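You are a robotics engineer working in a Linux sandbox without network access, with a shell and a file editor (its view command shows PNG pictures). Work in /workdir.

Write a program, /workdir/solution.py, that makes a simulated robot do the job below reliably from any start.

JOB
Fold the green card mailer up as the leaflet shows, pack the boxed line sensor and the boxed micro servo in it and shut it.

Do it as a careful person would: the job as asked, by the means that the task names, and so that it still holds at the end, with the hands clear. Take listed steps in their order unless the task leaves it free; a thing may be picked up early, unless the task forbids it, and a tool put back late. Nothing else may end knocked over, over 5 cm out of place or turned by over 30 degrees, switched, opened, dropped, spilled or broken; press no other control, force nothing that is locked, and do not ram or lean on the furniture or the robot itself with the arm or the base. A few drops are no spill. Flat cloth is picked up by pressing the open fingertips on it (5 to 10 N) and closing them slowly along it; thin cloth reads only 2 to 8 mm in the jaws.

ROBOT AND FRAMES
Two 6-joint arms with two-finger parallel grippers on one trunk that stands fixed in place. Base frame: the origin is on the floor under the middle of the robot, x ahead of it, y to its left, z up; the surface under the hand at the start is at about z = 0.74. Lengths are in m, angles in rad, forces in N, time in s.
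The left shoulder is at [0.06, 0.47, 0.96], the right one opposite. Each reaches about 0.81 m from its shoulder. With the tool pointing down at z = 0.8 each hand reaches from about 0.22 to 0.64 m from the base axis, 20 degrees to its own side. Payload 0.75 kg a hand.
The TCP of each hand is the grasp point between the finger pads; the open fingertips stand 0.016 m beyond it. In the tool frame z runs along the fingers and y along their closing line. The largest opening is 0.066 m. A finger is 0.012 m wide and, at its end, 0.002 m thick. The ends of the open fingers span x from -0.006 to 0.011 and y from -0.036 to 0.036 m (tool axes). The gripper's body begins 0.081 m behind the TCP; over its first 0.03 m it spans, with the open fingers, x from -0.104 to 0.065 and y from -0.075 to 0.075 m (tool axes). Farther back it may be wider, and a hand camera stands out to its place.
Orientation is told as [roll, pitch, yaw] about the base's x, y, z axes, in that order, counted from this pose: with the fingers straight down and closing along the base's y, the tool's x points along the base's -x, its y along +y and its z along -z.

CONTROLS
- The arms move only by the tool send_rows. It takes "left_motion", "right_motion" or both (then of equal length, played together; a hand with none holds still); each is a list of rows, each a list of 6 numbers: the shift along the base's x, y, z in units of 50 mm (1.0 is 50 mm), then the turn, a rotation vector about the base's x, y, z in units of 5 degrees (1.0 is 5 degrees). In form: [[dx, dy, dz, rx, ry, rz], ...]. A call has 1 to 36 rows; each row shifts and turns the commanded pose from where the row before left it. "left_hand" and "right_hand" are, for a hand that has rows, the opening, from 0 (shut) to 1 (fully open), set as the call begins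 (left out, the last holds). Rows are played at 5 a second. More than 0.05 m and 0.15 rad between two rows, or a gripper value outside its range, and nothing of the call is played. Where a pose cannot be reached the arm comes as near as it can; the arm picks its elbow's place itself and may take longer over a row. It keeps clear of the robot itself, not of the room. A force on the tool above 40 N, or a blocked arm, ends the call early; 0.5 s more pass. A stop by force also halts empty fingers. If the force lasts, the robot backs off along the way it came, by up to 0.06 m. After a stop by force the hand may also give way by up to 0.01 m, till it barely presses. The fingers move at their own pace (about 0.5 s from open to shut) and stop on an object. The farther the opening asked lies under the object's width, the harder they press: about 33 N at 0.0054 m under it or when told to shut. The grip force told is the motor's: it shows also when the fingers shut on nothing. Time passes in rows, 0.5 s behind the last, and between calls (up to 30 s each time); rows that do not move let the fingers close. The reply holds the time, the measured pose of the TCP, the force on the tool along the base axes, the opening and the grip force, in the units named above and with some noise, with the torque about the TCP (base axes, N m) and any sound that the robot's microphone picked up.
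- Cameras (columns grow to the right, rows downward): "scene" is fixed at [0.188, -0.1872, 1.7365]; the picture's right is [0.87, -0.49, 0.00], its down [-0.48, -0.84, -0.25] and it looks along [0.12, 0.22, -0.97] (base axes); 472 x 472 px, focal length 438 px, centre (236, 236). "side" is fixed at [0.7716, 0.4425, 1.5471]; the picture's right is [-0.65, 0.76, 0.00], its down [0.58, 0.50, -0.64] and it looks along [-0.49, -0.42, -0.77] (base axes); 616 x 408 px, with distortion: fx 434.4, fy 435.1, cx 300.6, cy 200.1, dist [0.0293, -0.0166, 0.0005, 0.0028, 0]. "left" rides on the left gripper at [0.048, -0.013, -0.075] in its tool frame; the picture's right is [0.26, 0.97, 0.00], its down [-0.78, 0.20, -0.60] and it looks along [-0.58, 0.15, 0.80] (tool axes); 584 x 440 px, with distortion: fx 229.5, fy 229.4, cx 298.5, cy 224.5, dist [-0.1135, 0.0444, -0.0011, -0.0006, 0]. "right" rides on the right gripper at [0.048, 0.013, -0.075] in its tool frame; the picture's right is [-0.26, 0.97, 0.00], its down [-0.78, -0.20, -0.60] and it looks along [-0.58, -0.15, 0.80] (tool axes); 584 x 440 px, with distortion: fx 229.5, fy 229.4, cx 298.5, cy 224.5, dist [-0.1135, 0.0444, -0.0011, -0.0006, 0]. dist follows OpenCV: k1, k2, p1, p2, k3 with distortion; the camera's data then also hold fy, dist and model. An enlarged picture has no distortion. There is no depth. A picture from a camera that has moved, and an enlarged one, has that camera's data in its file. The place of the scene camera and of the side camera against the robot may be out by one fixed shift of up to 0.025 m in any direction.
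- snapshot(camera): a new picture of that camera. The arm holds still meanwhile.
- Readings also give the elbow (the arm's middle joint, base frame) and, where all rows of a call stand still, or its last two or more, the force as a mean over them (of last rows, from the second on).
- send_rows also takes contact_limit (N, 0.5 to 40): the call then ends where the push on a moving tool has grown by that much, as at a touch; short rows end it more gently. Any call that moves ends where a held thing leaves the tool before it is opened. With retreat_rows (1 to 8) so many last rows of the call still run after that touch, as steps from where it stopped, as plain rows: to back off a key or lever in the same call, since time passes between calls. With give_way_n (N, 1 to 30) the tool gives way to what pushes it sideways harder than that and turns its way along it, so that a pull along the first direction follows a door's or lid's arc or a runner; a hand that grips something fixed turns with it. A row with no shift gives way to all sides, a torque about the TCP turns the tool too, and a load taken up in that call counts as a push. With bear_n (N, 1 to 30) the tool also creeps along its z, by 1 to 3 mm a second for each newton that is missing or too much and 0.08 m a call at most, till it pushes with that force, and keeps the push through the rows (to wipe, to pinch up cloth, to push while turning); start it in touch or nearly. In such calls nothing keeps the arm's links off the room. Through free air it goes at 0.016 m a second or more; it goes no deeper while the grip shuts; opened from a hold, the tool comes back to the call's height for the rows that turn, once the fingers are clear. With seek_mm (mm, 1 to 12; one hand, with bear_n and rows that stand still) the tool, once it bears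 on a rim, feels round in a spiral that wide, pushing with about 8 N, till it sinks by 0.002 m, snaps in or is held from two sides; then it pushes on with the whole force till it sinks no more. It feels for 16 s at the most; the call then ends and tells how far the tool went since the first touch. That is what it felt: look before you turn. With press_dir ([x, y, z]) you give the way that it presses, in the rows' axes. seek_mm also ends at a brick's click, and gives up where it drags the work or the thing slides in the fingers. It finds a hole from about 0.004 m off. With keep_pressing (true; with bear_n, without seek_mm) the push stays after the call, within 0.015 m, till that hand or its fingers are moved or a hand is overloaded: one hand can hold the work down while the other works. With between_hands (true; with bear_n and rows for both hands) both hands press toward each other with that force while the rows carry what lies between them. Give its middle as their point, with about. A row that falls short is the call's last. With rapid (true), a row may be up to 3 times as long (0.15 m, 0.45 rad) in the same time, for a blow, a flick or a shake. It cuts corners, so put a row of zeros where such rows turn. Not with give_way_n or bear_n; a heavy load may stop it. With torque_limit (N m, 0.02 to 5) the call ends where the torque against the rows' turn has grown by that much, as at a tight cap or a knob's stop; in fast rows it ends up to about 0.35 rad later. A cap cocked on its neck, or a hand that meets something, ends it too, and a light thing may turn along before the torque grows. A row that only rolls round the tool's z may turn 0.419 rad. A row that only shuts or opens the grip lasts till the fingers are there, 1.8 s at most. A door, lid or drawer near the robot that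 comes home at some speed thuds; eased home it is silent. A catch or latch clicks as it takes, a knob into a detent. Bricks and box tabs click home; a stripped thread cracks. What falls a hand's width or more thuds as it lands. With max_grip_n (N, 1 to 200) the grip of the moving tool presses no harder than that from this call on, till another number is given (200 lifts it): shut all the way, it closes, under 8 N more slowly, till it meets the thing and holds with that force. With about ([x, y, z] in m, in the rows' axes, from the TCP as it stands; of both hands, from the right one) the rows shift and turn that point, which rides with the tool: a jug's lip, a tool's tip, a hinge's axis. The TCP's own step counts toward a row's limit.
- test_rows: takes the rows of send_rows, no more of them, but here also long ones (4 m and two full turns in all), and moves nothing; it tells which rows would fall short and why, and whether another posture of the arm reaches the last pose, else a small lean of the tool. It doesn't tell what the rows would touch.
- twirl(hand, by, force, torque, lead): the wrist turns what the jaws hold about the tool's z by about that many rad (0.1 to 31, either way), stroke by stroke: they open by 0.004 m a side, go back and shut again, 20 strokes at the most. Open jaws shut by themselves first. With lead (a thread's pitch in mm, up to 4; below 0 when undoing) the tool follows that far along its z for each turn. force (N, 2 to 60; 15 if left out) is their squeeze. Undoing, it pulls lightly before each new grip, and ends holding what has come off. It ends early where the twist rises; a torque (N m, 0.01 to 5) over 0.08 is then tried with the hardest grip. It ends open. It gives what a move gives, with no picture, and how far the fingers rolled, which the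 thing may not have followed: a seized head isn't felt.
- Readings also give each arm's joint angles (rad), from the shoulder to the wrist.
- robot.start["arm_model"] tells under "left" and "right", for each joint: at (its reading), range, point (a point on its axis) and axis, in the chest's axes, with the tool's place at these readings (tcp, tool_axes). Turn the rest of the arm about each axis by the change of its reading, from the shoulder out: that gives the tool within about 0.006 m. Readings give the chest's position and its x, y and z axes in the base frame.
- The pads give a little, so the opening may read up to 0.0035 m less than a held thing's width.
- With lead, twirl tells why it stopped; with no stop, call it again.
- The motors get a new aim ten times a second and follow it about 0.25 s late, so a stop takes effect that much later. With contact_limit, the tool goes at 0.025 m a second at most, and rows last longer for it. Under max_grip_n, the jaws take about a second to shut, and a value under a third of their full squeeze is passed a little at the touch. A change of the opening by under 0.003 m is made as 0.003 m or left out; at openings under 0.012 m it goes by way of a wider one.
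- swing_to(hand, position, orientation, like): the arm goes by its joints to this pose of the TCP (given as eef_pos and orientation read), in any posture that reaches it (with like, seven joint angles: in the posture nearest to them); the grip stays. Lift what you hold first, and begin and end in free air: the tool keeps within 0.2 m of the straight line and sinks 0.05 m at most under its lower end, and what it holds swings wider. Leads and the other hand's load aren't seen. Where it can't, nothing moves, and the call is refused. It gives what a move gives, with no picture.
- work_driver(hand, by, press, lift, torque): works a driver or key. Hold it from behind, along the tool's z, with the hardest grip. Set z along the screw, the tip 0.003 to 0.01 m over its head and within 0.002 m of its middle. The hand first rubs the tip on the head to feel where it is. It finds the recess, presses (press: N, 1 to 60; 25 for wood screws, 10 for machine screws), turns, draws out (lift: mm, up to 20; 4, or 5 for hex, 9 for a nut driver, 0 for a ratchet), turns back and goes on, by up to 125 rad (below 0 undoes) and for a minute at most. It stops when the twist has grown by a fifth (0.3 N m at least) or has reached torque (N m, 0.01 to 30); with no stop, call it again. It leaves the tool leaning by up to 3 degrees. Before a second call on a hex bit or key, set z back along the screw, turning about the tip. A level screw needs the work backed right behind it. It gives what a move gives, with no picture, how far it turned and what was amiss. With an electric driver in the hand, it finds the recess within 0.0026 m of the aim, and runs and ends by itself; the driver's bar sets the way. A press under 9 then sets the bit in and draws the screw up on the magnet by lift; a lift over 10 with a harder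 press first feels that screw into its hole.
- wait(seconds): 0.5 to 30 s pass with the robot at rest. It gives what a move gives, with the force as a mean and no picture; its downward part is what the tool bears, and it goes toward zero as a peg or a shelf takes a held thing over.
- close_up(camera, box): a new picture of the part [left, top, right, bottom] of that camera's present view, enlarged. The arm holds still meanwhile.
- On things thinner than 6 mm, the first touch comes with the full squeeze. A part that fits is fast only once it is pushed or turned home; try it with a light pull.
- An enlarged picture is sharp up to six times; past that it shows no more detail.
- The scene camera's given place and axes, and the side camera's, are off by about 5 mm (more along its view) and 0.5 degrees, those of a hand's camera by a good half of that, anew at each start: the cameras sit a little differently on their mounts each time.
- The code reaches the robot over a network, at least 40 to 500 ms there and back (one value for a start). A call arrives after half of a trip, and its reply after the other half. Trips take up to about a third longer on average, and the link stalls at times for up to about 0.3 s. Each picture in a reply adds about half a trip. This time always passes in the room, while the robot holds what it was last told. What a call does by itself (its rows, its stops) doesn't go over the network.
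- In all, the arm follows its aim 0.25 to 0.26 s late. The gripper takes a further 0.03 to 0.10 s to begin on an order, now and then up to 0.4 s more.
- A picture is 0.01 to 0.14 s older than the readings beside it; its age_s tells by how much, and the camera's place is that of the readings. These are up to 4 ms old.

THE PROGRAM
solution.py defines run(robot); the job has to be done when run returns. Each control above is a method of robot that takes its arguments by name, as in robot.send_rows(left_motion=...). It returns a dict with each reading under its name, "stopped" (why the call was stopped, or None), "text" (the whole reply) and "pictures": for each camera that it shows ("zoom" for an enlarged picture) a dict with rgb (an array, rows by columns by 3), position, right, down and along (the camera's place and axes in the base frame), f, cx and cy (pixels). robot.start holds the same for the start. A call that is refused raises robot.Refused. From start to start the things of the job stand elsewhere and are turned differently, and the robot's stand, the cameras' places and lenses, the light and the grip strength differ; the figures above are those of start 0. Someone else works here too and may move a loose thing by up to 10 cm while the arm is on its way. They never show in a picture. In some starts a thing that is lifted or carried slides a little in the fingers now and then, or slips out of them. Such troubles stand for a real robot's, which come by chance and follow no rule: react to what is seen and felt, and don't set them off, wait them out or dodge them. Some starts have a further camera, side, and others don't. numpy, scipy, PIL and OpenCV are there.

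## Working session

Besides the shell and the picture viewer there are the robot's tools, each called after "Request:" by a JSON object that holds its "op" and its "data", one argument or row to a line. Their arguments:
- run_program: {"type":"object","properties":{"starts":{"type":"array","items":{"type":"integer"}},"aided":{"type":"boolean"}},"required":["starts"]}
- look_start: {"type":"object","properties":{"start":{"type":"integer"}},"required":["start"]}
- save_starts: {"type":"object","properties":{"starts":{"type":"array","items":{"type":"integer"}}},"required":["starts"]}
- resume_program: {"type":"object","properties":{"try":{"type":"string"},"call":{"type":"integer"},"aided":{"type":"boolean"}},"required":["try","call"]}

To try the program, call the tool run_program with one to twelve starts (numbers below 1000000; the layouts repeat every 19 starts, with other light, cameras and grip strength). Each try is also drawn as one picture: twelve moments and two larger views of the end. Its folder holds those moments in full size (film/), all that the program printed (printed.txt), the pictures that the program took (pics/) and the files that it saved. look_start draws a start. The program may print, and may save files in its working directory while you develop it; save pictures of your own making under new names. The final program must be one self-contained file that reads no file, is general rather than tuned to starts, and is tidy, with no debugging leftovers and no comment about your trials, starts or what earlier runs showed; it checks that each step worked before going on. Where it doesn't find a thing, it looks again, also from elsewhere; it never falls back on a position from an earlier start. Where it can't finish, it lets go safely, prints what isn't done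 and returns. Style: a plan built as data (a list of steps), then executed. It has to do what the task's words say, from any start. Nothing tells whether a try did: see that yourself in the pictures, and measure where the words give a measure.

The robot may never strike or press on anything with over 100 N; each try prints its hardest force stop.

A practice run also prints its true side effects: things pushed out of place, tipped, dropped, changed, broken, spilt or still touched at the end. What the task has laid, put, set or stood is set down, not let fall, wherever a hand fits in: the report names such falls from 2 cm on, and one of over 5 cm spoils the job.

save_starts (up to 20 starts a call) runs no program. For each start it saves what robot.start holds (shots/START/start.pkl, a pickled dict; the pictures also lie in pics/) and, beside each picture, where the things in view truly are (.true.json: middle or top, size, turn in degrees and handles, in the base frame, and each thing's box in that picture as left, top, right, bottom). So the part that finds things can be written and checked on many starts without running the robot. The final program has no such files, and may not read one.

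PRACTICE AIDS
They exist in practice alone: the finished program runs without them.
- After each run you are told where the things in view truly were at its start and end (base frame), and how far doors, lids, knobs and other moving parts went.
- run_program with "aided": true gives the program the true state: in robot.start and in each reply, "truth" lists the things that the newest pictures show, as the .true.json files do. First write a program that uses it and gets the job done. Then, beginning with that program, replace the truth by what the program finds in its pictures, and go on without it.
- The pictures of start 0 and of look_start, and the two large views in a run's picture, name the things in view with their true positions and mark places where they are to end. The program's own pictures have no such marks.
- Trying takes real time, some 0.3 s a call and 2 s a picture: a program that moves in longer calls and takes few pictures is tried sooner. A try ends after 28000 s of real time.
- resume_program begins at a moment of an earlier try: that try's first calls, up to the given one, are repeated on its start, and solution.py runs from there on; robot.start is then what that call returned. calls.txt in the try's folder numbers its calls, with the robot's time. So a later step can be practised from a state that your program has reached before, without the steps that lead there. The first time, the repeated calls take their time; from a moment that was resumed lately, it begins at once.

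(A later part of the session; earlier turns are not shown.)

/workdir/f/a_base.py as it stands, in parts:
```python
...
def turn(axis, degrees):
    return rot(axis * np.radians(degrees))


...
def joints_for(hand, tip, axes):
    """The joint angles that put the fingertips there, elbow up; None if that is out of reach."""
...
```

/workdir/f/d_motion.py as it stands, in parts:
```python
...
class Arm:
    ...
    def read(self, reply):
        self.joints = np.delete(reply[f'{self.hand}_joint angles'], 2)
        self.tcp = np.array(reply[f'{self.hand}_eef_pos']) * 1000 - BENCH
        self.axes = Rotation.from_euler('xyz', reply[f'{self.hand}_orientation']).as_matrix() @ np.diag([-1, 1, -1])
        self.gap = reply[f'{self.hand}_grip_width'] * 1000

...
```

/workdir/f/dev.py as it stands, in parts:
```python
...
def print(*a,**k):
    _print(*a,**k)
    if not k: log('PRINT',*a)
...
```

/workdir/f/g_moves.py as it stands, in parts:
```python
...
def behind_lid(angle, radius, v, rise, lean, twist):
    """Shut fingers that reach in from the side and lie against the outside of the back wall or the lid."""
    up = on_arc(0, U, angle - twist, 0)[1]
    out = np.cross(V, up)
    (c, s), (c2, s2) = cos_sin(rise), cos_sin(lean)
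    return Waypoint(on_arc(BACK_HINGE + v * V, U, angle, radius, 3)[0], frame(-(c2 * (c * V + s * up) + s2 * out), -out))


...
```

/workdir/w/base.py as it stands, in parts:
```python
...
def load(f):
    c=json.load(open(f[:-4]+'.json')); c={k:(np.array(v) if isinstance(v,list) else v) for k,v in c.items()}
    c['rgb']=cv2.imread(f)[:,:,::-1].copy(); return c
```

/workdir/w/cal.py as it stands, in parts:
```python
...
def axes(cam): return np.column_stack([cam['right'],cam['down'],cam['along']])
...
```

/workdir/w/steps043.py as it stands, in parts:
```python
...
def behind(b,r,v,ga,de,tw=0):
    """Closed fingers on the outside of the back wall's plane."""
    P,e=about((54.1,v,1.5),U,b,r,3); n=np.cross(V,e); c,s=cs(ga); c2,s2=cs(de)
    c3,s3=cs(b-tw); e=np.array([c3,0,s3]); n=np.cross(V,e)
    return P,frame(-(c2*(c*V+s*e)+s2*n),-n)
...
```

```bash
cd /workdir; for s in 7 5 2; do echo == $s; grep -v "^  [0-9]" runs/045_start$s/log.txt | cut -c1-230 | sed -n '8,$p'; done
```

```text
== 7
93.4 SURVEY [352.3 11.7 0.4] q0.96 Lo-3 Li6 Ro-3 Ri7 | dpose[-2.7 1.7 0.4] Li:0/6 Ri:0/7
STEP raise a wing 0
117.1 SURVEY [355.7 16.3 -1.4] q0.96 Li4 Lw49 Ri6 | dpose[-3.3 1.3 0.6] Li:-0/4 Ri:-0/6
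131.3 SURVEY [351.4 -2.1 1.3] q0.96 Li6 Lw49 Ro-3 Ri7 | dpose[-2.6 0.9 0.3] Ri:0/7 Li:0/6
STEP crease the front and back walls 0
190.1 SURVEY [349.6 -2.3 3.3] q0.90 F26 B53 tk-3 Li7 Ri8 | dpose[-3.4 0.7 0.3] Ri:0/8 Li:0/7
STEP stand the back wall up 0
234.8 SURVEY [349.2 -0.5 4.0] q0.90 F26 B93 lid3 Lo-3 Lt-3 Li8 Lbe-29 Lw5 Ro-3 Ri9 Rbe-29 | dpose[-2.8 1.5 -0.0] Ri:1/9 Li:0/8
250.8 SURVEY [389.5 0.5 1.6] q0.90 F25 B90 lid3 Lo-3 Lt-3 Li8 Lbe-28 Lw6 Ro-4 Ri10 Rbe-28 | dpose[-2.5 1.5 0.6] Ri:0/10 Li:0/8
STEP stand the front wall up 0
284.3 SURVEY [397.8 1.2 -0.1] q0.78 F90 B87 lid5 tk-3 Lo-3 Lt-3 Li8 Lfe-14 Lbe-25 Lw8 Ro-4 Ri11 Rfe-14 Rbe-25 | dpose[-2.2 1.2 -0.1] Ri:0/11 Li:0/8 Ro:0/-4 Rbe:-31/-25 Lbe:-30/-25
STEP turn the left back ear in 0
319.3 SURVEY [395.6 -4.8 0.0] q0.71 F88 B81 Lo-11 Li22 Lfe-17 Lbe92 Lw10 Ro-4 Ri9 Rfe-12 Rbe-28 | dpose[-0.4 2.2 0.0] Ri:0/9 Li:0/22 Ro:0/-4 Lo:0/-11
STEP turn the left front ear in 0
357.0 SURVEY [394.4 -6.3 0.3] q0.89 F82 B79 lid3 tk-3 Li4 Lfe85 Lbe90 Lw7 Ro-4 Ri7 Rfe-15 Rbe-28 | dpose[-2.6 1.7 0.3] Ri:0/7
STEP turn the right back ear in 0
391.5 SURVEY [386.0 8.4 -0.2] q0.85 F82 B80 lid3 tk-3 Lo-3 Li5 Lfe85 Lbe91 Lw7 Ro-4 Ri8 Rfe-15 Rbe-22 | dpose[-3.0 1.4 0.8] Li:0/5 Ri:0/8
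STEP turn the right back ear in 1
425.8 SURVEY [379.4 19.5 -1.6] q0.87 F82 B78 tk-3 Lo-3 Li4 Lfe86 Lbe91 Lw6 Ro-4 Ri8 Rfe-15 Rbe87 | dpose[-2.6 1.5 0.4] Ri:0/8
STEP turn the right front ear in 0
460.9 SURVEY [380.3 20.6 -1.3] q0.89 F83 B78 tk-3 Lo-3 Li5 Lfe85 Lbe91 Lw6 Ro-5 Ri10 Rfe95 Rbe87 | dpose[-2.7 1.6 0.7] Li:0/5 Ri:0/10 Ro:0/-5
STEP straighten the back wall 0
477.7 SURVEY [380.2 19.6 -1.3] q0.90 F84 B93 lid-3 Li4 Lfe85 Lbe91 Lw5 Ro-5 Ri11 Rfe95 Rbe87 Rw-3 | dpose[-2.8 1.6 0.7] Ri:0/11 Ro:0/-5
STEP raise the left side wall 0
513.7 SURVEY [380.1 17.7 -1.6] q0.88 F83 B80 Lo49 Lt11 Lfe85 Lbe91 Lw8 Ro-3 Ri7 Rfe95 Rbe87 | dpose[-1.9 1.7 0.4] Ri:0/7
STEP raise the right side wall 0
551.0 SURVEY [379.2 20.3 -1.3] q0.85 F82 B80 tk-3 Lo49 Lt6 Li5 Lfe85 Lbe91 Lw7 Ro47 Rt4 Ri20 Rfe95 Rbe87 | dpose[-1.8 1.3 0.7] Ri:1/20 Lt:14/6 Rt:18/4
STEP roll the left side wall over 0
604.4 SURVEY [379.2 20.3 -1.3] q0.00 F82 B80 tk-3 Lo49 Lt14 Li5 Lfe85 Lbe91 Lw7 Ro47 Rt18 Rfe95 Rbe87 | dpose[38.2 -76.7 -14.3] Lt:41/14 Li:58/5
PRINT Stopping: the mailer cannot be made out in the pictures.
PRINT Not done: roll the left side wall over; roll the right side wall over; click the left wall's tabs home; click the right wall's tabs home; pack the boxed micro servo; pack the boxed line sensor; turn the left wing in; turn th
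PRINT t 618.7 {'square the mailer up': 2, 'turn the right back ear in': 2}
== 5
85.4 SURVEY [347.5 41.6 -29.8] q0.95  | dpose[3.5 -0.4 -0.8] 
99.1 SURVEY [357.2 4.1 -2.3] q0.99 Li4 Ri3 | dpose[3.2 -0.9 -0.3] Li:0/4
STEP raise a wing 0
121.1 SURVEY [359.8 6.2 -3.4] q0.98 Li5 Lw51 Ri4 | dpose[2.8 -0.8 -0.4] Li:0/5
STEP crease the front and back walls 0
176.3 SURVEY [361.1 6.6 -0.9] q0.97 F25 B54 Lt-3 Li7 Ri6 | dpose[3.1 -0.4 0.1] Li:0/7 Ri:0/6
STEP stand the back wall up 0
218.8 SURVEY [359.8 7.8 -0.3] q0.95 F25 B94 Lt-3 Li8 Lbe-31 Lw8 Ri6 Rbe-30 | dpose[2.8 -0.2 -0.3] Li:0/8 Ri:1/6
231.6 SURVEY [392.7 0.1 0.0] q0.95 F24 B92 Lo-3 Lt-3 Li8 Lbe-34 Lw8 Ri6 Rbe-31 | dpose[3.7 -0.9 0.0] Ri:0/6 Li:0/8
STEP stand the front wall up 0
262.7 SURVEY [403.5 0.8 -2.0] q0.93 F88 B92 Lo-4 Li11 Lfe-13 Lbe-33 Lw7 Ro-4 Ri9 Rfe-12 Rbe-33 | dpose[3.5 -1.2 -0.0] Ri:0/9 Li:0/11 Lo:0/-4
STEP turn the left back ear in 0
294.8 SURVEY [398.1 -7.2 -1.3] q0.85 F88 B80 Lo-3 Li8 Lfe-12 Lbe91 Lw7 Ro-4 Ri9 Rfe-12 Rbe-33 | dpose[4.1 -1.2 -0.3] Ri:0/9 Li:0/8 Ro:0/-4
STEP turn the left front ear in 0
328.0 SURVEY [398.0 -7.9 -1.3] q0.94 F84 B80 Lo-3 Li6 Lfe89 Lbe91 Lw7 Ro-3 Ri6 Rfe-12 Rbe-33 | dpose[4.0 -0.9 -0.3] Ri:0/6 Li:0/6
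STEP turn the right back ear in 0
360.4 SURVEY [392.7 10.9 1.9] q0.91 F84 B84 Lfe89 Lbe91 Lw6 Ri3 Rfe-12 Rbe77 | dpose[3.7 -1.1 -0.1] 
STEP turn the right back ear in 1
391.4 SURVEY [392.0 12.0 1.9] q0.91 F84 B84 Lfe88 Lbe90 Lw5 Ri3 Rfe-12 Rbe92 | dpose[3.0 -1.0 -0.1] 
STEP turn the right front ear in 0
422.6 SURVEY [395.1 17.9 1.5] q0.94 F83 B84 Lfe88 Lbe90 Lw5 Ri4 Rfe90 Rbe92 | dpose[3.1 -1.1 -0.5] Ri:0/4
STEP raise the left side wall 0
455.6 SURVEY [394.3 16.5 1.7] q0.95 F82 B83 Lo48 Lt14 Li10 Lfe89 Lbe91 Lw6 Ri3 Rfe89 Rbe92 | dpose[3.3 -0.5 -0.3] Li:1/10 Lt:22/14
STEP raise the right side wall 0
488.8 SURVEY [394.6 16.4 1.7] q0.93 F82 B82 Lo47 Lt13 Li11 Lfe89 Lbe91 Lw6 Ro46 Rt17 Ri9 Rfe90 Rbe92 | dpose[3.6 -0.6 -0.3] Li:1/11 Ri:3/9 Lt:22/13 Rt:22/17
STEP roll the left side wall over 0
538.6 SURVEY [394.6 16.4 1.7] q0.00 F82 B82 Lo47 Lt22 Lfe89 Lbe91 Lw6 Ro46 Rt22 Ri3 Rfe90 Rbe92 | dpose[36.6 -84.6 -23.3] Lt:44/22 Lo:52/47 Li:58/1 Ro:42/46
PRINT Stopping: the mailer cannot be made out in the pictures.
PRINT Not done: roll the left side wall over; roll the right side wall over; click the left wall's tabs home; click the right wall's tabs home; pack the boxed micro servo; pack the boxed line sensor; turn the left wing in; turn th
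PRINT t 554.0 {'square the mailer up': 2, 'turn the right back ear in': 2}
== 2
92.5 SURVEY [300.6 21.1 -30.3] q0.92 Li5 Ri4 | dpose[-1.4 3.1 0.7] Li:0/5
108.4 SURVEY [348.2 1.9 -2.9] q0.98 Li5 Ri4 | dpose[-1.8 3.9 0.1] Li:0/5
STEP raise a wing 0
131.4 SURVEY [349.4 5.0 -5.9] q0.97 Li7 Lw46 Ri4 | dpose[-1.6 4.0 0.1] Li:0/7
145.1 SURVEY [351.3 -1.6 0.0] q0.98 Li4 Lw46 Ri4 | dpose[-1.7 3.4 0.0] 
STEP crease the front and back walls 0
203.1 SURVEY [351.1 -2.3 2.4] q0.96 F25 B53 Li4 Lw3 Ri5 | dpose[-0.9 3.7 0.4] Ri:0/5
STEP stand the back wall up 0
247.2 SURVEY [349.3 -0.8 3.2] q0.92 F25 B94 Li4 Lbe-30 Lw4 Ri4 Rbe-31 | dpose[-1.7 3.2 0.2] 
262.1 SURVEY [392.0 -2.2 0.9] q0.93 F24 B91 Li5 Lbe-33 Lw8 Ri5 Rbe-33 | dpose[-1.0 3.8 -0.1] Li:0/5 Ri:0/5
STEP stand the front wall up 0
294.4 SURVEY [489.6 -41.5 -29.0] q0.87 F32 B89 lid4 tk-18 Li7 Lbe-32 Lw-7 Ri4 Rbe-33 Rw-8 | dpose[-0.4 4.5 0.0] Rw:0/-8 tk:-0/-18 Li:0/7
313.0 SURVEY [446.4 -11.4 -16.1] q0.96 F32 B86 Lo-3 Li8 Lbe-32 Lw4 Ri5 Rbe-33 | dpose[-0.6 3.6 -0.1] Ri:0/5 Li:0/8
328.7 SURVEY [414.3 3.4 -5.9] q0.94 F32 B84 lid3 Lo-4 Li9 Lbe-33 Lw8 Ro-3 Ri4 Rbe-32 | dpose[-0.7 4.4 0.1] Li:0/9
342.6 SURVEY [404.0 -2.8 -2.3] q0.94 F32 B84 lid3 tk-3 Li7 Lbe-33 Lw8 Ri4 Rbe-32 | dpose[-1.0 4.2 0.7] Li:0/7
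STEP stand the front wall up 1
375.4 SURVEY [466.5 -25.3 -21.1] q0.94 F36 B85 Lo-3 Li7 Lbe-32 Lw5 Ri3 Rbe-33 | dpose[-0.5 3.7 -0.1] Li:-0/7
392.1 SURVEY [417.2 -2.0 -7.3] q0.94 F35 B83 Lo-4 Li9 Lbe-32 Lw8 Ro-3 Ri4 Rbe-32 | dpose[-0.8 4.0 0.7] Li:0/9 Lo:0/-4
406.4 SURVEY [406.3 -1.2 -1.7] q0.94 F36 B84 Lo-3 Li6 Lbe-32 Lw8 Ri3 Rbe-33 | dpose[-0.7 3.8 0.3] Li:0/6
419.7 SURVEY [399.3 -0.9 -0.9] q0.95 F36 B83 Li5 Lbe-33 Lw8 Ri4 Rbe-33 | dpose[-0.7 4.1 0.1] Li:0/5
STEP stand the front wall up 2
452.2 SURVEY [424.7 -5.1 -7.9] q0.94 F83 B84 Lo-4 Li8 Lbe-32 Lw9 Ro-3 Ri5 Rbe-33 | dpose[-0.3 3.9 0.1] Ri:0/5 Li:0/8
470.3 SURVEY [394.5 -2.6 -1.8] q0.94 F83 B84 Lo-3 Li6 Lbe-32 Lw7 Ri5 Rbe-32 | dpose[-0.5 4.4 0.2] Ri:0/5 Li:0/6
STEP turn the left back ear in 0
503.3 SURVEY [388.6 -11.5 -0.6] q0.93 F83 B81 tk-3 Lo-3 Li6 Lbe91 Lw6 Ri5 Rbe-32 | dpose[-0.4 3.5 0.4] Ri:0/5 Li:0/6
STEP turn the left front ear in 0
536.9 SURVEY [387.4 -12.9 -0.5] q0.93 F78 B80 Lfe86 Lbe90 Lw5 Ri4 Rbe-33 | dpose[-1.6 4.1 0.5] 
STEP turn the right back ear in 0
570.6 SURVEY [381.5 -1.5 -1.0] q0.93 F78 B80 Li-3 Lfe86 Lbe90 Lw3 Ri3 Rbe91 | dpose[-1.5 3.5 0.0] 
STEP turn the right front ear in 0
603.0 SURVEY [381.6 -1.3 -1.0] q0.94 F79 B80 tk-3 Li-3 Lfe86 Lbe90 Lw3 Ri4 Rfe91 Rbe91 | dpose[-1.4 3.7 -0.0] 
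STEP straighten the front wall 0
619.2 SURVEY [382.6 -1.1 -1.1] q0.96 F84 B81 Lfe86 Lbe90 Lw3 Ri6 Rfe91 Rbe91 | dpose[-1.4 3.9 -0.1] Ri:0/6
STEP straighten the back wall 0
634.8 SURVEY [382.6 -1.1 -1.1] q0.92 F84 B92 Lfe86 Lbe90 Lw6 Ro-3 Ri7 Rfe91 Rbe91 | dpose[-1.4 3.9 -0.1] Ri:0/7
STEP raise the left side wall 0
669.4 SURVEY [384.1 -3.6 -2.2] q0.91 F83 B81 lid-3 Lo47 Lt15 Li8 Lfe87 Lbe91 Lw6 Ri4 Rfe86 Rbe90 Rw-3 | dpose[0.1 4.4 -0.2] Li:1/8 Lt:21/15 Rfe:90/86
STEP raise the right side wall 0
706.7 SURVEY [382.5 -3.4 -1.5] q0.93 F83 B79 Lo46 Lt12 Li11 Lfe86 Lbe90 Lw5 Ro48 Rt15 Ri8 Rfe92 Rbe91 | dpose[-1.5 3.6 0.5] Ri:2/8 Li:1/11 Rt:21/15 Lt:21/12
STEP roll the left side wall over 0
759.2 SURVEY [382.5 -3.4 -1.5] q0.00 F83 B79 Lo46 Lt21 Lfe86 Lbe90 Lw5 Ro48 Rt21 Rfe92 Rbe91 | dpose[40.5 -81.4 -23.5] Lt:40/21 Li:59/1 Lo:52/46 F:79/83 Ro:44/48
PRINT Stopping: the mailer cannot be made out in the pictures.
PRINT Not done: roll the left side wall over; roll the right side wall over; click the left wall's tabs home; click the right wall's tabs home; pack the boxed micro servo; pack the boxed line sensor; turn the left wing in; turn th
PRINT t 774.4 {'square the mailer up': 10, 'stand the front wall up': 3}
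```

```bash
cd /workdir; for s in 7 0; do echo == $s; sed -n '/STEP roll/,$p' runs/045_start$s/log.txt | cut -c1-330; done; for s in 11 15; do echo == $s; sed -n '/STEP stand the back/,$p' runs/045_start$s/log.txt | cut -c1-330; done
```

```text
== 7
STEP roll the left side wall over 0
  559 roll_side:1163 l[2 204 123]e[3 -1 0]F[0 -0 2]g48 r[-17 -31 96]e[-3 2 1]F[-2 -3 1]g0 M[381 19 -2] F82 B80 
  561 roll_side:1165 l[3 205 81]e[4 0 0]F[0 -2 2]g48 r[-0 -33 16]e[-0 0 2]F[-3 -4 1]g0 M[381 19 -2] F82 B80 
  563 roll_side:1166 r[-0 -32 5]e[-0 1 -0]F[4 6 14]g0 M[381 19 -2] F82 B80 
  566 roll_side:1167 l[-0 103 83]e[1 3 -1]F[-2 4 0]g48 M[381 19 -2] F82 B80 Lo90 Lt23 Li4 Lfe90 
  567 roll_side:1168 l[0 77 63]e[3 1 1]F[-3 5 2]g48 M[381 19 -2] F82 B80 Lo92 Lt73 Li10 Lfe105 Lbe102 
  571 roll_side:1169 r[-14 -86 127]e[1 4 -3]F[2 4 -1]g0 M[381 17 -2] F82 B80 Lo92 Lt74 Li10 Lfe102 Lbe102 
  572 roll_side:1170 l[0 75 49]e[3 -1 4]F[-2 4 4]g48 M[381 17 -2] F82 B80 Lo92 Lt74 Li36 Lfe104 Lbe102 
  574 roll_side:1171 l[-2 76 32]e[1 -1 4]F[-1 2 3]g39 M[381 20 -2] F82 B80 Lo90 Lt71 Li65 Lfe91 Lbe94 
  576 roll_side:1172 l[-5 83 12]e[-2 0 2]F[0 -2 3]g27 M[381 21 -2] F82 B80 Lo89 Lt70 Li92 Lfe89 
  578 roll_side:1174 l[-5 86 11]e[-2 -2 2]F[1 -4 -2]g8 M[381 16 -2] F82 B81 Lo90 Lt69 Li111 Lfe90 
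  580 roll_side:1180 l[-4 91 12]e[-1 1 0]F[1 -2 -2]g28 M[381 30 -2] F82 B81 Lo89 Lt62 Li98 Lfe89 
  582 roll_side:1181 l[-18 149 142]e[2 -1 2]F[3 -3 -1]g28 M[352 105 -11]/33 F81 B81 Lo88 Lt59 Li97 Lfe89 Ro45 
  586 to_lookout:748 l[-49 287 214]e[2 -2 4]F[2 -2 1]g66 r[-36 -327 211]e[1 5 1]F[2 2 0]g66 M[341 97 13]/80 F80 B80 Lo52 Lt41 Li58 
  594 to_lookout:748 l[-50 288 213]e[1 -1 3]F[2 -1 0]g66 r[-37 -328 211]e[-0 4 1]F[3 1 -1]g66 M[341 97 13]/80 F80 B80 Lo52 Lt41 Li58 
  604 to_lookout:748 l[-94 248 260]e[1 0 -0]F[-2 3 -1]g66 r[-84 -290 258]e[-1 3 -2]F[-1 -2 -0]g66 M[341 97 13]/80 F80 B80 Lo52 Lt41 Li58 Ro44 
604.4 SURVEY [379.2 20.3 -1.3] q0.00 F82 B80 tk-3 Lo49 Lt14 Li5 Lfe85 Lbe91 Lw7 Ro47 Rt18 Rfe95 Rbe87 | dpose[38.2 -76.7 -14.3] Lt:41/14 Li:58/5
PRINT Stopping: the mailer cannot be made out in the pictures.
PRINT Not done: roll the left side wall over; roll the right side wall over; click the left wall's tabs home; click the right wall's tabs home; pack the boxed micro servo; pack the boxed line sensor; turn the left wing in; turn the right wing in; crease the tuck flap; shut the lid
  614 withdraw:889 l[-93 247 263]e[1 -1 3]F[3 -2 1]g66 r[-83 -287 259]e[0 2 1]F[3 2 1]g66 M[341 97 13]/80  
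  617 withdraw:890 l[-92 246 263]e[3 -2 4]F[4 -2 2]g66 r[-84 -286 259]e[-0 3 1]F[2 2 1]g66 M[341 97 13]/80  
  619 to_lookout:748 l[-48 286 215]e[3 -2 5]F[2 -1 0]g66 r[-38 -327 212]e[-1 4 2]F[3 2 0]g66 M[341 97 13]/80  
PRINT t 618.7 {'square the mailer up': 2, 'turn the right back ear in': 2}
== 0
STEP roll the left side wall over 0
  504 roll_side:1163 l[-1 205 123]e[0 0 0]F[0 -0 2]g48 r[-19 -34 93]e[-6 -1 -2]F[-3 -4 0]g0 M[391 21 -4] F84 B81 
  506 roll_side:1165 l[2 205 103]e[0 -0 0]F[0 -0 2]g48 r[-8 -34 38]e[-0 0 -0]F[-2 -4 1]g0 M[391 21 -4] F84 B81 left hand out of reach, approached as far as the arm can: row 2 (row 2: joint 6 at its end (1 is at the shoulder); short by 0.008 m and 0.017 rad)
PRINT Setback while trying to roll the left side wall over: a pose was out of reach
  507 withdraw:889 l[4 201 104]e[-0 -0 -0]F[0 1 2]g59 r[-1 -28 41]e[0 -0 -0]F[2 2 -0]g8 M[391 21 -4] F84 B81 left hand out of reach, approached as far as the arm can: row 1 (row 1: joint 6 at its end (1 is at the shoulder); short by 0.004 m and 0.035 rad)
PRINT Stopping: a pose was out of reach.
PRINT Not done: roll the left side wall over; roll the right side wall over; click the left wall's tabs home; click the right wall's tabs home; pack the boxed micro servo; pack the boxed line sensor; turn the left wing in; turn the right wing in; crease the tuck flap; shut the lid
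  509 withdraw:889 l[5 199 104]e[0 -0 0]F[-0 1 1]g66 r[1 -23 40]e[-1 0 -0]F[2 2 -0]g30 M[391 21 -4] F84 B81 left hand out of reach, approached as far as the arm can: row 1 (row 1: joint 6 at its end (1 is at the shoulder); short by 0.003 m and 0.035 rad)
PRINT The hands could not be drawn back fully.
PRINT t 508.7 {'square the mailer up': 2}
== 11
STEP stand the back wall up 0
  185 set_back_wall:1041 l[142 215 91]e[2 0 -1]F[-6 1 2]g0 r[3 -189 61]e[3 0 1]F[1 0 1]g66 M[358 6 -2] B55 
  187 set_back_wall:1042 l[132 163 82]e[-0 -2 0]F[-1 -1 1]g0 r[1 -182 14]e[1 -0 -0]F[-2 -1 2]g66 M[358 6 -2] B55 
  190 set_back_wall:1043 l[127 75 76]e[0 0 0]F[-7 3 2]g0 r[2 -179 7]e[-1 0 -0]F[-4 -0 20]g66 M[360 7 -3] B54 left hand out of reach, approached as far as the arm can: row 9 (row 9: joint 2 at its end (1 is at the shoulder); short by 0.008 m and 0.0 rad)
PRINT Setback while trying to stand the back wall up: a pose was out of reach
  191 withdraw:889 l[131 73 81]e[4 -3 5]F[-7 3 2]g8 r[4 -177 7]e[2 1 0]F[-6 -10 29]g66 M[363 9 -3] B56 Lw8 
  193 withdraw:890 l[149 114 88]e[-0 -0 0]F[-7 2 2]g8 r[1 -215 36]e[-0 0 0]F[3 1 -3]g66 M[361 3 -3] B55 Lw6 left hand out of reach, approached as far as the arm can: row 3 (row 3: joint 2 at its end (1 is at the shoulder); short by 0.009 m and 0.0 rad)
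PRINT Stopping: a pose was out of reach.
PRINT Not done: stand the back wall up; stand the front wall up; turn the left back ear in; turn the left front ear in; turn the right back ear in; turn the right front ear in; straighten the front wall; straighten the back wall; raise the left side wall; raise the right side wall; roll the left side wall over; roll the right si
  194 withdraw:889 l[152 113 92]e[3 -1 3]F[-2 1 -1]g30 r[6 -214 37]e[4 1 1]F[2 1 -2]g66 M[361 3 -3] B55 Lw6 
  196 withdraw:890 l[166 144 98]e[0 0 -0]F[-6 1 1]g30 r[7 -232 75]e[-0 0 -0]F[3 2 -2]g66 M[361 3 -3] B55 Lw6 left hand out of reach, approached as far as the arm can: row 2 (row 2: joint 2 at its end (1 is at the shoulder); short by 0.011 m and 0.0 rad)
PRINT The hands could not be drawn back fully.
PRINT t 195.7 {}
== 15
STEP stand the back wall up 0
  188 set_back_wall:1041 l[147 215 87]e[3 0 -2]F[-8 1 1]g0 r[1 -190 61]e[1 0 1]F[1 1 1]g66 M[359 -3 -4] B53 
  189 set_back_wall:1042 l[135 162 79]e[0 -3 -0]F[-3 0 2]g0 r[-0 -180 14]e[-0 2 -0]F[-2 -1 0]g66 M[359 -3 -4] B53 
  190 set_back_wall:1043 l[131 121 76]e[-0 0 -1]F[-4 1 2]g0 r[1 -179 8]e[0 0 0]F[-1 0 2]g66 M[359 -3 -4] B53 left hand out of reach, approached as far as the arm can: row 3 (row 3: joint 2 at its end (1 is at the shoulder); short by 0.01 m and 0.0 rad)
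PRINT Setback while trying to stand the back wall up: a pose was out of reach
  192 withdraw:889 l[134 119 78]e[2 -2 2]F[-1 1 1]g8 r[4 -178 7]e[3 1 -0]F[-2 -1 5]g66 M[361 -1 -4] B53 
  193 withdraw:890 l[143 141 80]e[-0 -0 -1]F[-4 0 1]g8 r[7 -197 38]e[-0 0 -0]F[1 2 -3]g66 M[361 -1 -4] B53 left hand out of reach, approached as far as the arm can: row 2 (row 2: joint 2 at its end (1 is at the shoulder); short by 0.021 m and 0.0 rad)
PRINT Stopping: a pose was out of reach.
PRINT Not done: stand the back wall up; stand the front wall up; turn the left back ear in; turn the left front ear in; turn the right back ear in; turn the right front ear in; straighten the front wall; straighten the back wall; raise the left side wall; raise the right side wall; roll the left side wall over; roll the right si
  194 withdraw:889 l[147 140 86]e[4 -1 6]F[4 -1 -1]g30 r[11 -198 39]e[4 -1 1]F[0 0 -2]g66 M[361 -1 -4] B53 
  195 withdraw:890 l[153 153 91]e[0 -0 -0]F[-6 2 1]g30 r[11 -207 59]e[0 0 1]F[3 1 -3]g66 M[361 -1 -4] B53 left hand out of reach, approached as far as the arm can: row 1 (row 1: joint 2 at its end (1 is at the shoulder); short by 0.009 m and 0.0 rad)
PRINT The hands could not be drawn back fully.
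PRINT t 194.9 {}
```

```bash
cd /workdir
sed -n '/STEP turn the right back ear in 0/,/STEP turn the right front/p' runs/045_start7/log.txt | cut -c1-170 | head -14; sed -n '/STEP stand the front wall up 0/,/SURVEY/p' runs/045_start2/log.txt | cut -c1-170;  sed -n '/STEP stand the front wall up 0/,/SURVEY/p' runs/045_start5/log.txt | cut -c1-170 | head -7; for s in 5 2; do sed -n '/STEP roll/,$p' runs/045_start$s/log.txt | cut -c1-170 | sed -n 6,12p; done
```

```text
STEP turn the right back ear in 0
  362 set_ear:1093 r[105 -179 72]e[-1 2 1]F[-2 -1 2]g0 l[-15 32 91]e[-3 -3 1]F[-2 5 0]g50 M[397 -8 0] F81 B81 
  365 set_ear:1095 r[105 -155 22]e[-1 2 1]F[-2 -1 2]g0 l[-3 33 15]e[-1 -2 1]F[-2 4 2]g50 M[397 -8 0] F81 B81 
  368 set_ear:1096 r[90 -106 14]e[0 -0 1]F[-0 -1 2]g0 l[-1 35 2]e[1 0 -3]F[-1 -1 17]g50 M[389 6 -1] F81 B81 
  371 set_ear:1097 r[35 -61 15]e[2 -2 -1]F[-2 -2 2]g0 M[389 7 -1] F81 B81 Rbe-25 
  372 set_ear:1098 r[33 -59 15]e[2 -1 -3]F[1 1 -2]g0 M[389 7 -1] F81 B81 Rbe-25 
  383 set_ear:1099 M[389 7 -1] F81 B81 Rbe-25 
  385 set_ear:1101 r[19 -124 15]e[2 0 -1]F[2 1 -3]g0 M[389 7 -1] F81 B81 Rbe-25 
  388 set_ear:1102 r[-6 -189 79]e[4 1 -1]F[3 0 -3]g0 l[-7 43 95]e[5 -2 0]F[2 -4 -2]g50 M[389 7 -1] F81 B81 Rbe-25 
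  392 to_lookout:748 l[-54 314 214]e[3 -2 4]F[3 -2 -0]g66 r[-59 -303 210]e[2 1 -0]F[0 -1 -2]g66 M[389 7 -1] Rbe-25 
391.5 SURVEY [386.0 8.4 -0.2] q0.85 F82 B80 lid3 tk-3 Lo-3 Li5 Lfe85 Lbe91 Lw7 Ro-4 Ri8 Rfe-15 Rbe-22 | dpose[-3.0 1.4 0.8] Li:0/5 Ri:0/8
STEP turn the right back ear in 1
  397 set_ear:1093 r[106 -187 69]e[1 -2 -3]F[-3 0 1]g0 l[-15 36 89]e[-3 1 -1]F[-2 4 1]g50 M[389 7 -1] F81 B81 
  399 set_ear:1095 r[104 -160 19]e[-0 -1 -2]F[-2 -1 2]g0 l[-3 36 13]e[-1 1 -1]F[-2 4 1]g50 M[389 7 -1] F81 B81 
STEP stand the front wall up 0
  266 set_front_wall:1064 l[-95 8 93]e[-5 3 -2]F[-2 4 -0]g50 r[0 -190 62]e[0 -0 2]F[1 1 1]g66 M[393 -6 1] F25 B92 
  268 set_front_wall:1066 l[-92 -21 56]e[-1 3 -1]F[-2 5 0]g50 r[-1 -183 16]e[-1 -1 2]F[-2 -2 1]g66 M[393 -6 1] F25 B92 
  270 set_front_wall:1067 l[-90 -26 13]e[1 -1 1]F[-1 1 2]g50 r[1 -180 7]e[1 2 2]F[-6 -7 27]g66 M[394 -5 1] F25 B92 
  272 set_front_wall:1069 l[-26 -24 54]e[5 0 -1]F[0 -6 -2]g50 M[416 -7 -5] F72 B92 
  275 set_front_wall:1070 l[28 3 10]e[15 26 -24]F[-3 2 1]g50 M[491 -45 -29] F28 B88 
  288 set_front_wall:1071 M[491 -45 -29] F28 B88 
  292 set_front_wall:1072 l[-57 39 120]e[3 -1 -0]F[2 -4 -1]g50 r[3 -189 61]e[3 1 1]F[3 2 -3]g66 M[490 -46 -29] F32 B87 
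  294 to_lookout:748 l[-48 310 211]e[4 -3 1]F[3 -2 -0]g66 r[-61 -307 212]e[1 0 2]F[1 -1 -2]g66 M[490 -46 -29] B87 
294.4 SURVEY [489.6 -41.5 -29.0] q0.87 F32 B89 lid4 tk-18 Li7 Lbe-32 Lw-7 Ri4 Rbe-33 Rw-8 | dpose[-0.4 4.5 0.0] Rw:0/-8 tk:-0/-18 Li:0/7
STEP stand the front wall up 0
  235 set_front_wall:1064 l[-94 5 95]e[-3 0 0]F[-2 3 0]g50 r[-1 -192 59]e[-1 -2 -1]F[0 0 1]g66 M[389 1 0] F25 B94 
  236 set_front_wall:1066 l[-92 -25 58]e[-1 0 1]F[-2 4 0]g50 r[-0 -183 14]e[-0 -1 0]F[-2 -2 2]g66 M[389 1 0] F25 B94 
  239 set_front_wall:1067 l[-91 -26 14]e[-1 -1 2]F[-1 -1 1]g50 r[1 -181 7]e[1 1 2]F[-5 -7 31]g66 M[390 2 1] F25 B94 
  241 set_front_wall:1069 l[-28 -25 53]e[3 -1 -2]F[-0 -6 -1]g51 M[399 2 -2] F80 B94 
  244 set_front_wall:1070 l[14 -20 38]e[1 3 3]F[-8 2 19]g50 M[400 2 -2] F142 B94 Lfe-8 Rfe-8 
  256 set_front_wall:1071 M[400 2 -2] F148 B93 Lfe-28 Rfe-28 
  502 roll_side:1168 l[-0 78 63]e[2 2 1]F[-3 6 3]g48 M[392 18 2] F81 B82 Lo92 Lt78 Li11 Lfe100 Lbe102 
  505 roll_side:1169 r[-13 -86 129]e[2 4 -1]F[2 4 -1]g0 M[392 17 2] F81 B82 Lo92 Lt78 Li10 Lfe100 Lbe102 
  506 roll_side:1170 l[0 76 50]e[3 -0 5]F[-1 4 4]g48 M[392 17 2] F82 B82 Lo92 Lt79 Li32 Lfe100 Lbe101 
  508 roll_side:1171 l[-2 76 31]e[1 -1 3]F[-2 2 3]g38 M[392 18 2] F82 B82 Lo91 Lt79 Li60 Lfe96 Lbe95 
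  509 roll_side:1172 l[-4 85 9]e[-1 2 -1]F[0 1 2]g26 M[391 19 2] F82 B82 Lo89 Lt78 Li86 
  511 roll_side:1174 l[-4 89 8]e[-1 1 -1]F[3 -4 -2]g8 M[393 16 3] F82 B83 Lo90 Lt70 Li110 
  512 roll_side:1180 l[-3 91 12]e[0 1 0]F[2 -3 -2]g28 M[393 27 2]/1 F82 B82 Lo89 Lt66 Li95 
  721 roll_side:1168 l[2 78 65]e[4 2 4]F[-2 5 3]g48 M[384 -7 -2] F83 B79 Lo92 Lt71 Li16 Lfe105 Lbe100 
  724 roll_side:1169 r[-13 -89 130]e[2 1 0]F[2 3 -1]g0 M[384 -7 -2] F82 B80 Lo92 Lt73 Li13 Lfe104 Lbe101 
  726 roll_side:1170 l[1 75 51]e[4 -1 6]F[-2 4 4]g48 M[384 -8 -2] F82 B80 Lo92 Lt73 Li40 Lfe104 Lbe101 
  727 roll_side:1171 l[-2 76 30]e[1 -1 2]F[-2 2 1]g39 M[384 -6 -2] F82 B80 Lo90 Lt70 Li71 Lfe91 Lbe95 
  730 roll_side:1172 l[-3 85 7]e[-0 2 -3]F[-1 2 2]g25 M[384 -3 -2] F82 B80 Lo89 Lt67 Li97 
  732 roll_side:1174 l[-5 89 7]e[-2 1 -2]F[2 -4 -3]g8 M[384 -7 -1] F82 B81 Lo90 Lt68 Li112 
  733 roll_side:1180 l[-3 89 12]e[0 -1 -0]F[2 -4 -3]g30 M[385 4 -2]/1 F82 B81 Lo89 Lt59 Li99 Ro45 
```

```bash
cd /workdir; sed -n '/def side_roll/,/^def /p' w/steps.py; grep -n "lock\|squeeze\|sq\b\|low\|down" runs/039_start7/printed.txt | cut -c1-260 | head -14
```

```text
def side_roll(d):
    K=lambda v,z,dv,g=48:pad((-3,v,z),T(-14,dv,270),1,g)
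    d.look('roll')
    d.go('to',0.15,L=[K(178,120,18),K(178,90,19)],rest=1,learn=True,quiet=True)
    d.go('c1',0.07,L=[K(143,90,22),K(108,96,20),K(77,90,16)],rest=1,fold={'Louter':88,'Ltop':40,'Linner':5})
    d.go('c2',0.05,L=[K(60,80,12),K(52,64,6)],rest=1,fold={'Louter':90,'Ltop':85,'Linner':5})
    Rp=T(-14,-17,270); d.go('unpin',0.12,R=[((0,-33,8),Rp),((-12,-42,80),Rp),((-15,-90,90),Rp)],quiet=True)
    d.go('c3',0.05,L=[K(52,46,2)],rest=1,fold={'Louter':90,'Ltop':90,'Linner':25})
    d.go('c4',0.05,L=[K(58,28,0,38)],grip={'left':38/66.6},rest=1,fold={'Louter':90,'Ltop':90,'Linner':50})
    side_lock(d)
def side_lock(d):
```

```bash
cd /workdir; sed -n '/def side_lock/,/^def /p' w/steps.py; grep -n "" runs/039_start7/printed.txt | cut -c1-250 | head -40; grep -n "c1\|c2\|c3\|c4" runs/038_start7/printed.txt | cut -c1-250 | head
```

```text
def side_lock(d):
    f=d.fold; d.fold=None; R=T(-14,0,270)
    d.go('sq27',0.04,L=[((-3,82,26),R,(0,0,-1)),((-3,83,10),R,(0,0,-3))],grip={'left':27/66.6},rest=2); print(d.hand('L').width)
    d.go('sq0',0.05,L=[((-3,88,10),R,(0,0,-1))],grip={'left':0},rest=5); print(d.hand('L').width)
    if d.hand('L').width>0.012:
        for k in range(2):
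            d.go('again',0.05,L=[((-3,84,8),R,(0,0,-3))],grip={'left':24/66.6},rest=2)
            d.go('sq0',0.05,L=[((-3,88,8),R)],grip={'left':0},rest=5); print(d.hand('L').width)
            if d.hand('L').width<0.012: break
    d.look('shut')
    d.go('open',0.05,L=[((-3,90,12),R)],grip={'left':0.45},rest=2)
    if d.ang.get('Linner' if d.side>0 else 'Rinner',90)<80: raise Halt
    d.go('up',0.1,L=[((-18,90,90),R)],rest=1); d.fold=f; d.go('up',0.1,L=[((-15,130,110),R)],fold={'Linner':90},quiet=True)
def item(d,name):
1:sq27 r[-1.2 -78.9 16.3]e[2 4 6]F[-1 -1 9] M[381 29 741]-91/0 Lbackear=90 Lfrontear=91 Llidwing=4 Rbackear=90 Rfrontear=90 Rinner=61 Router=90 Rtop=98 back=87 front=90
2:0.0263
3:sq0 r[-1.4 -84.7 16.1]e[2 3 6]F[0 4 2] M[382 34 742]-91/0 Lbackear=90 Lfrontear=91 Llidwing=4 Rbackear=90 Rfrontear=90 Rinner=109 Router=90 Rtop=71 back=87 front=90
4:0.0084
5:open r[-0.3 -89.3 18.3]e[3 1 6]F[-3 -4 1] M[382 33 741]-91/0 Lbackear=90 Lfrontear=91 Llidwing=4 Rbackear=90 Rfrontear=90 Rinner=102 Router=90 Rtop=77 back=87 front=90
6:up r[-18.9 -85.5 93.0]e[-1 4 3]F[3 5 -2] M[382 33 741]-91/0 Lbackear=90 Lfrontear=91 Llidwing=4 Rbackear=90 Rfrontear=90 Rinner=102 Router=90 Rtop=77 front=90
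7:mini l[-1.1 181.9 22.0]e[-1 -1 -1]F[-1 9 -2] M[381 32 741]-91/0 Lbackear=90 Lfrontear=91 Linner=5 Louter=1 Ltop=5 Rbackear=90 Rfrontear=90 Rinner=101 Router=90 Rtop=78 back=87 front=90
8:back l[0.4 187.7 9.0]e[0 0 1]F[-3 3 6] r[-1.0 -37.0 4.5]e[-1 -4 -1]F[5 9 16] M[380 30 741]-92/0 Lbackear=90 Lfrontear=91 Rbackear=90 Rfrontear=90 Rinner=101 Router=90 Rtop=78 back=87 front=90
9:in l[-2.8 182.0 9.0]e[-3 -1 1]F[-3 7 5] M[380 29 741]-92/0 Lbackear=90 Lfrontear=91 Rbackear=90 Rfrontear=90 Rinner=101 Router=90 Rtop=78 back=86 front=90
10:a15 l[-2.1 177.4 38.0]e[-2 0 -1]F[-2 5 -3] M[380 28 741]-92/0 Lbackear=90 Lfrontear=91 Linner=8 Louter=6 Ltop=9 Rbackear=90 Rfrontear=90 Rinner=101 Router=90 Rtop=78 back=86 front=90
11:a35 l[-1.0 158.1 76.9]e[-1 -0 1]F[-0 2 -1] M[380 28 741]-92/0 Lfrontear=91 Linner=12 Llidwing=4 Louter=23 Ltop=14 Rbackear=90 Rfrontear=90 Rinner=101 Router=90 Rtop=78 back=86 front=90
12:a90 l[-1.9 68.7 105.5]e[0 -3 4]F[0 0 3] M[380 28 741]-92/0 Lfrontear=91 Linner=6 Llidwing=4 Louter=87 Ltop=6 Rbackear=90 Rfrontear=90 Rinner=101 Router=90 Rtop=78 back=86 front=90
13:t25 l[-6.7 53.6 98.6]e[-5 -6 1]F[-2 7 2] r[-2.4 -37.4 4.4]e[-2 -4 -1]F[5 4 15] M[378 26 741]-92/0 Lfrontear=91 Linner=12 Llidwing=4 Louter=90 Ltop=18 Rbackear=90 Rfrontear=90 Rinner=101 Router=90 Rtop=78 back=86 front=90
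14:t55 l[-5.9 44.4 90.9]e[-4 -3 3]F[-3 4 4] r[-2.3 -38.2 4.2]e[-2 -5 -1]F[6 7 12] M[376 24 741]-92/0 Lfrontear=91 Linner=12 Llidwing=4 Louter=90 Ltop=41 Rbackear=90 Rfrontear=90 Rinner=101 Router=90 Rtop=78 back=86 front=90
15:rel l[1.7 187.3 130.1]e[3 -1 2]F[3 -2 -1] r[-1.7 -38.1 4.2]e[-2 -5 -1]F[3 5 10] M[375 23 741]-92/0 Linner=1 Llidwing=4 Ltop=18 Rbackear=90 Rfrontear=90 Rinner=101 Router=90 Rtop=79 back=86 front=90
16:c1 l[-1.8 100.6 84.1]e[-0 1 0]F[-2 3 1] M[375 22 741]-92/0 Lfrontear=91 Linner=4 Llidwing=4 Louter=90 Ltop=26 Rbackear=90 Rfrontear=90 Rinner=100 Router=90 Rtop=79 back=86 front=90
17:c2 l[-1.8 79.4 64.0]e[1 4 2]F[-2 4 2] M[375 22 741]-92/0 Lbackear=90 Lfrontear=91 Linner=10 Llidwing=4 Louter=90 Ltop=75 Rbackear=90 Rfrontear=90 Rinner=100 Router=90 Rtop=79 front=90
18:c3 l[-2.0 75.9 48.4]e[1 -0 3]F[-2 4 3] M[375 21 741]-92/0 Lbackear=90 Lfrontear=91 Linner=12 Llidwing=4 Louter=90 Ltop=99 Rbackear=90 Rfrontear=90 Rinner=100 Router=90 Rtop=79
19:c4 l[-1.8 76.0 32.3]e[1 -1 4]F[-2 2 4] M[375 22 741]-92/0 Lbackear=90 Lfrontear=91 Linner=36 Louter=90 Ltop=99 Rbackear=90 Rfrontear=90 Rinner=100 Router=90 Rtop=79 front=90
20:sq27 l[-2.7 79.5 17.2]e[0 -3 7]F[-0 -2 11] M[375 20 741]-92/0 Lbackear=90 Lfrontear=90 Linner=61 Louter=90 Ltop=98 Rbackear=90 Rfrontear=90 Rinner=100 Router=90 Rtop=79 front=90
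21:0.0252
22:sq0 l[-2.4 85.3 17.0]e[1 -3 7]F[1 -4 1] M[376 16 743]-91/1 Lbackear=90 Lfrontear=90 Linner=108 Louter=90 Ltop=72 Rbackear=90 Rfrontear=90 Rinner=100 Router=90 Rtop=79 front=90
23:0.0084
24:open l[-2.0 89.5 18.6]e[1 -1 7]F[-2 1 0] M[376 17 741]-91/0 Lbackear=90 Lfrontear=90 Linner=102 Louter=90 Ltop=77 Rbackear=90 Rfrontear=90 Rinner=100 Router=90 Rtop=79 front=90
25:up l[-18.8 90.4 94.2]e[-1 0 4]F[2 -2 -1] M[376 17 741]-91/0 Lbackear=90 Lfrontear=90 Linner=102 Llidwing=4 Louter=90 Ltop=77 Rbackear=90 Rfrontear=90 Rinner=100 Router=90 Rtop=79
26:park l[-37.4 299.6 202.6]e[3 -0 3]F[2 -3 0] r[-40.1 -299.1 202.9]e[-0 1 3]F[3 1 0] M[376 17 741]-91/0 Lbackear=90 Lfrontear=90 Linner=102 Llidwing=4 Louter=90 Ltop=77 Rbackear=90 Rfrontear=90 Rinner=100 Router=90 Rtop=79
29:c1 r[-1.5 -99.8 84.2]e[-0 0 0]F[-1 -5 1] M[381 27 741]-91/0 Lbackear=90 Lfrontear=91 Rbackear=90 Rfrontear=90 Rinner=5 Router=90 Rtop=27 back=87 front=90
30:c2 r[-0.1 -75.8 65.3]e[2 0 4]F[-2 -5 3] M[381 27 741]-91/0 Lbackear=90 Lfrontear=91 Rbackear=90 Rfrontear=90 Rinner=12 Router=90 Rtop=74 back=87 front=90
31:c3 r[-1.0 -74.9 49.8]e[2 1 5]F[-2 -5 2] M[381 27 741]-91/0 Lbackear=90 Lfrontear=91 Llidwing=4 Rbackear=90 Rfrontear=90 Rinner=11 Router=90 Rtop=98 back=87 front=90
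32:c4 r[-2.0 -73.6 33.1]e[1 3 5]F[-2 -3 3] M[381 28 741]-91/0 Lbackear=90 Lfrontear=91 Llidwing=4 Rbackear=90 Rfrontear=90 Rinner=36 Router=90 Rtop=99 back=87 front=90
```

```bash
cd /workdir
sed -n '/STEP raise the left side/,/SURVEY/p' runs/045_start7/log.txt | cut -c1-170 | sed -n '2p;4p;9,14p'; python3 - <<'E'
import pickle
for f in('a_base','b_model','c_vision','d_motion','e_job','g_moves'): exec(open(f'/workdir/f/{f}.py').read())
s=pickle.load(open('/workdir/shots/7/start.pkl','rb')); m=s['arm_model']['left']; print([j['range'] for j in (m['joints'] if isinstance(m,dict) else m)])
for a in((46,105,110,30,8,0),(46,105,65,30,8,0),(46,105,65,42,8,0),(46,105,65,38,20,0),(46,125,215,28,8,0)):
    w=behind_lid(*a); H=turn(Z,-4); print(a,np.round(joints_for('left',H@w.tip+(359,-3,0),H@w.axes),2),np.round(w.axes[:,2],2))
E
```

```text
  484 raise_side:1136 l[-3 188 65]e[-3 1 0]F[-2 2 0]g66 r[-14 -35 98]e[0 -2 3]F[-2 -4 0]g0 M[383 18 -2] F82 B90 
  487 raise_side:1139 l[-0 186 14]e[-0 -2 -1]F[-0 -1 0]g66 r[3 -30 13]e[3 2 3]F[-1 -1 0]g0 M[383 18 -2] F82 B90 
  497 raise_side:1144 l[-5 180 8]e[-5 -2 -1]F[-2 4 2]g66 M[382 16 -2] F82 B90 
  500 raise_side:1145 l[-2 157 76]e[-2 -2 0]F[-0 2 -2]g66 M[382 16 -2] F82 B90 Lo25 Lt11 Li10 
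  502 raise_side:1146 l[-3 68 104]e[-1 -4 3]F[0 0 3]g50 M[382 15 -2] F82 B80 Lo86 Lt6 Li4 Lfe89 
  503 raise_side:1148 l[-9 53 97]e[-7 -6 0]F[-2 5 2]g50 r[1 -36 4]e[0 -3 -1]F[3 -0 22]g0 M[382 15 -2] F82 B80 Lo92 Lt13 Li10 Lfe102 Lbe99 
  504 raise_side:1149 l[-8 44 89]e[-6 -3 1]F[-4 4 5]g50 r[0 -36 4]e[0 -3 -1]F[3 2 22]g0 M[382 15 -2] F82 B80 Lo92 Lt35 Li12 Lfe103 Lbe100 
  507 raise_side:1150 l[0 187 136]e[1 -1 3]F[2 -3 -0]g50 r[0 -36 4]e[0 -3 -1]F[0 -1 21]g0 M[382 15 -2] F82 B80 Lo92 Lt15 Traceback (most recent call last):
  File "<stdin>", line 3, in <module>
KeyError: 'joints'
```

```bash
cd /workdir; python3 - <<'E'
import pickle
for f in('a_base','b_model','c_vision','d_motion','e_job','g_moves'): exec(open(f'/workdir/f/{f}.py').read())
s=pickle.load(open('/workdir/shots/7/start.pkl','rb')); m=s['arm_model']['left']; print({k:v for k,v in m.items() if 'range' in k} or str(m)[:500])
for a in((46,105,110,30,8,0),(46,105,65,30,8,0),(46,105,65,42,8,0),(46,105,65,38,20,0),(46,125,215,28,8,0)):
    w=behind_lid(*a); H=turn(Z,-4); print(a,np.round(joints_for('left',H@w.tip+(359,-3,0),H@w.axes),2),np.round(w.axes[:,2],2))
E
for s in 5 2 0; do sed -n '/STEP raise the left side/,/STEP roll/p' runs/045_start$s/log.txt | grep ":114[56] " | sed 's/.*M\[/M[/' | cut -c1-80; done
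```

```text
{'range': [[-3.05433, 3.05433], [-1.81514, 1.22173], [0.0, 0.0], [0.03491, 3.10669], [-3.05433, 3.05433], [-1.8326, 2.19911], [-3.05433, 3.05433]]}
(46, 105, 110, 30, 8, 0) [0.34 1.26 0.76 1.25 1.64 1.96] [-0.44 -0.86 -0.26]
(46, 105, 65, 30, 8, 0) [0.42 1.35 0.56 1.28 1.6  2.08] [-0.44 -0.86 -0.26]
M[391 17 2] F82 B83 Lo22 Lt13 Li12 
M[391 17 2] F82 B83 Lo88 Lt6 Li5 
M[390 18 2] F81 B83 Ro18 Rt20 Ri14 
M[390 18 2] F81 B83 Ro84 Rt20 Ri8 
M[382 -7 -1] F84 B91 Lo22 Lt12 Li11 
M[383 -8 -2] F84 B79 Lo85 Lt10 Li4 
M[384 -7 -2] F83 B79 Ro20 Rt17 Ri14 
M[384 -7 -2] F83 B79 Ro87 Rt11 Ri6 
M[392 20 -4] F85 B81 Lo21 Lt13 Li12 
M[392 20 -4] F85 B81 Lo85 Lt7 Li5 
M[390 21 -4] F84 B81 Ro21 Rt14 Ri14 
M[390 21 -4] F84 B81 Ro86 Rt13 Ri7 Traceback (most recent call last):
  File "<stdin>", line 5, in <module>
    return _wrapfunc(a, 'round', decimals=decimals, out=out)
    return _wrapit(obj, method, *args, **kwds)
    result = getattr(arr, method)(*args, **kwds)
TypeError: unsupported operand type(s) for *: 'NoneType' and 'float'
```

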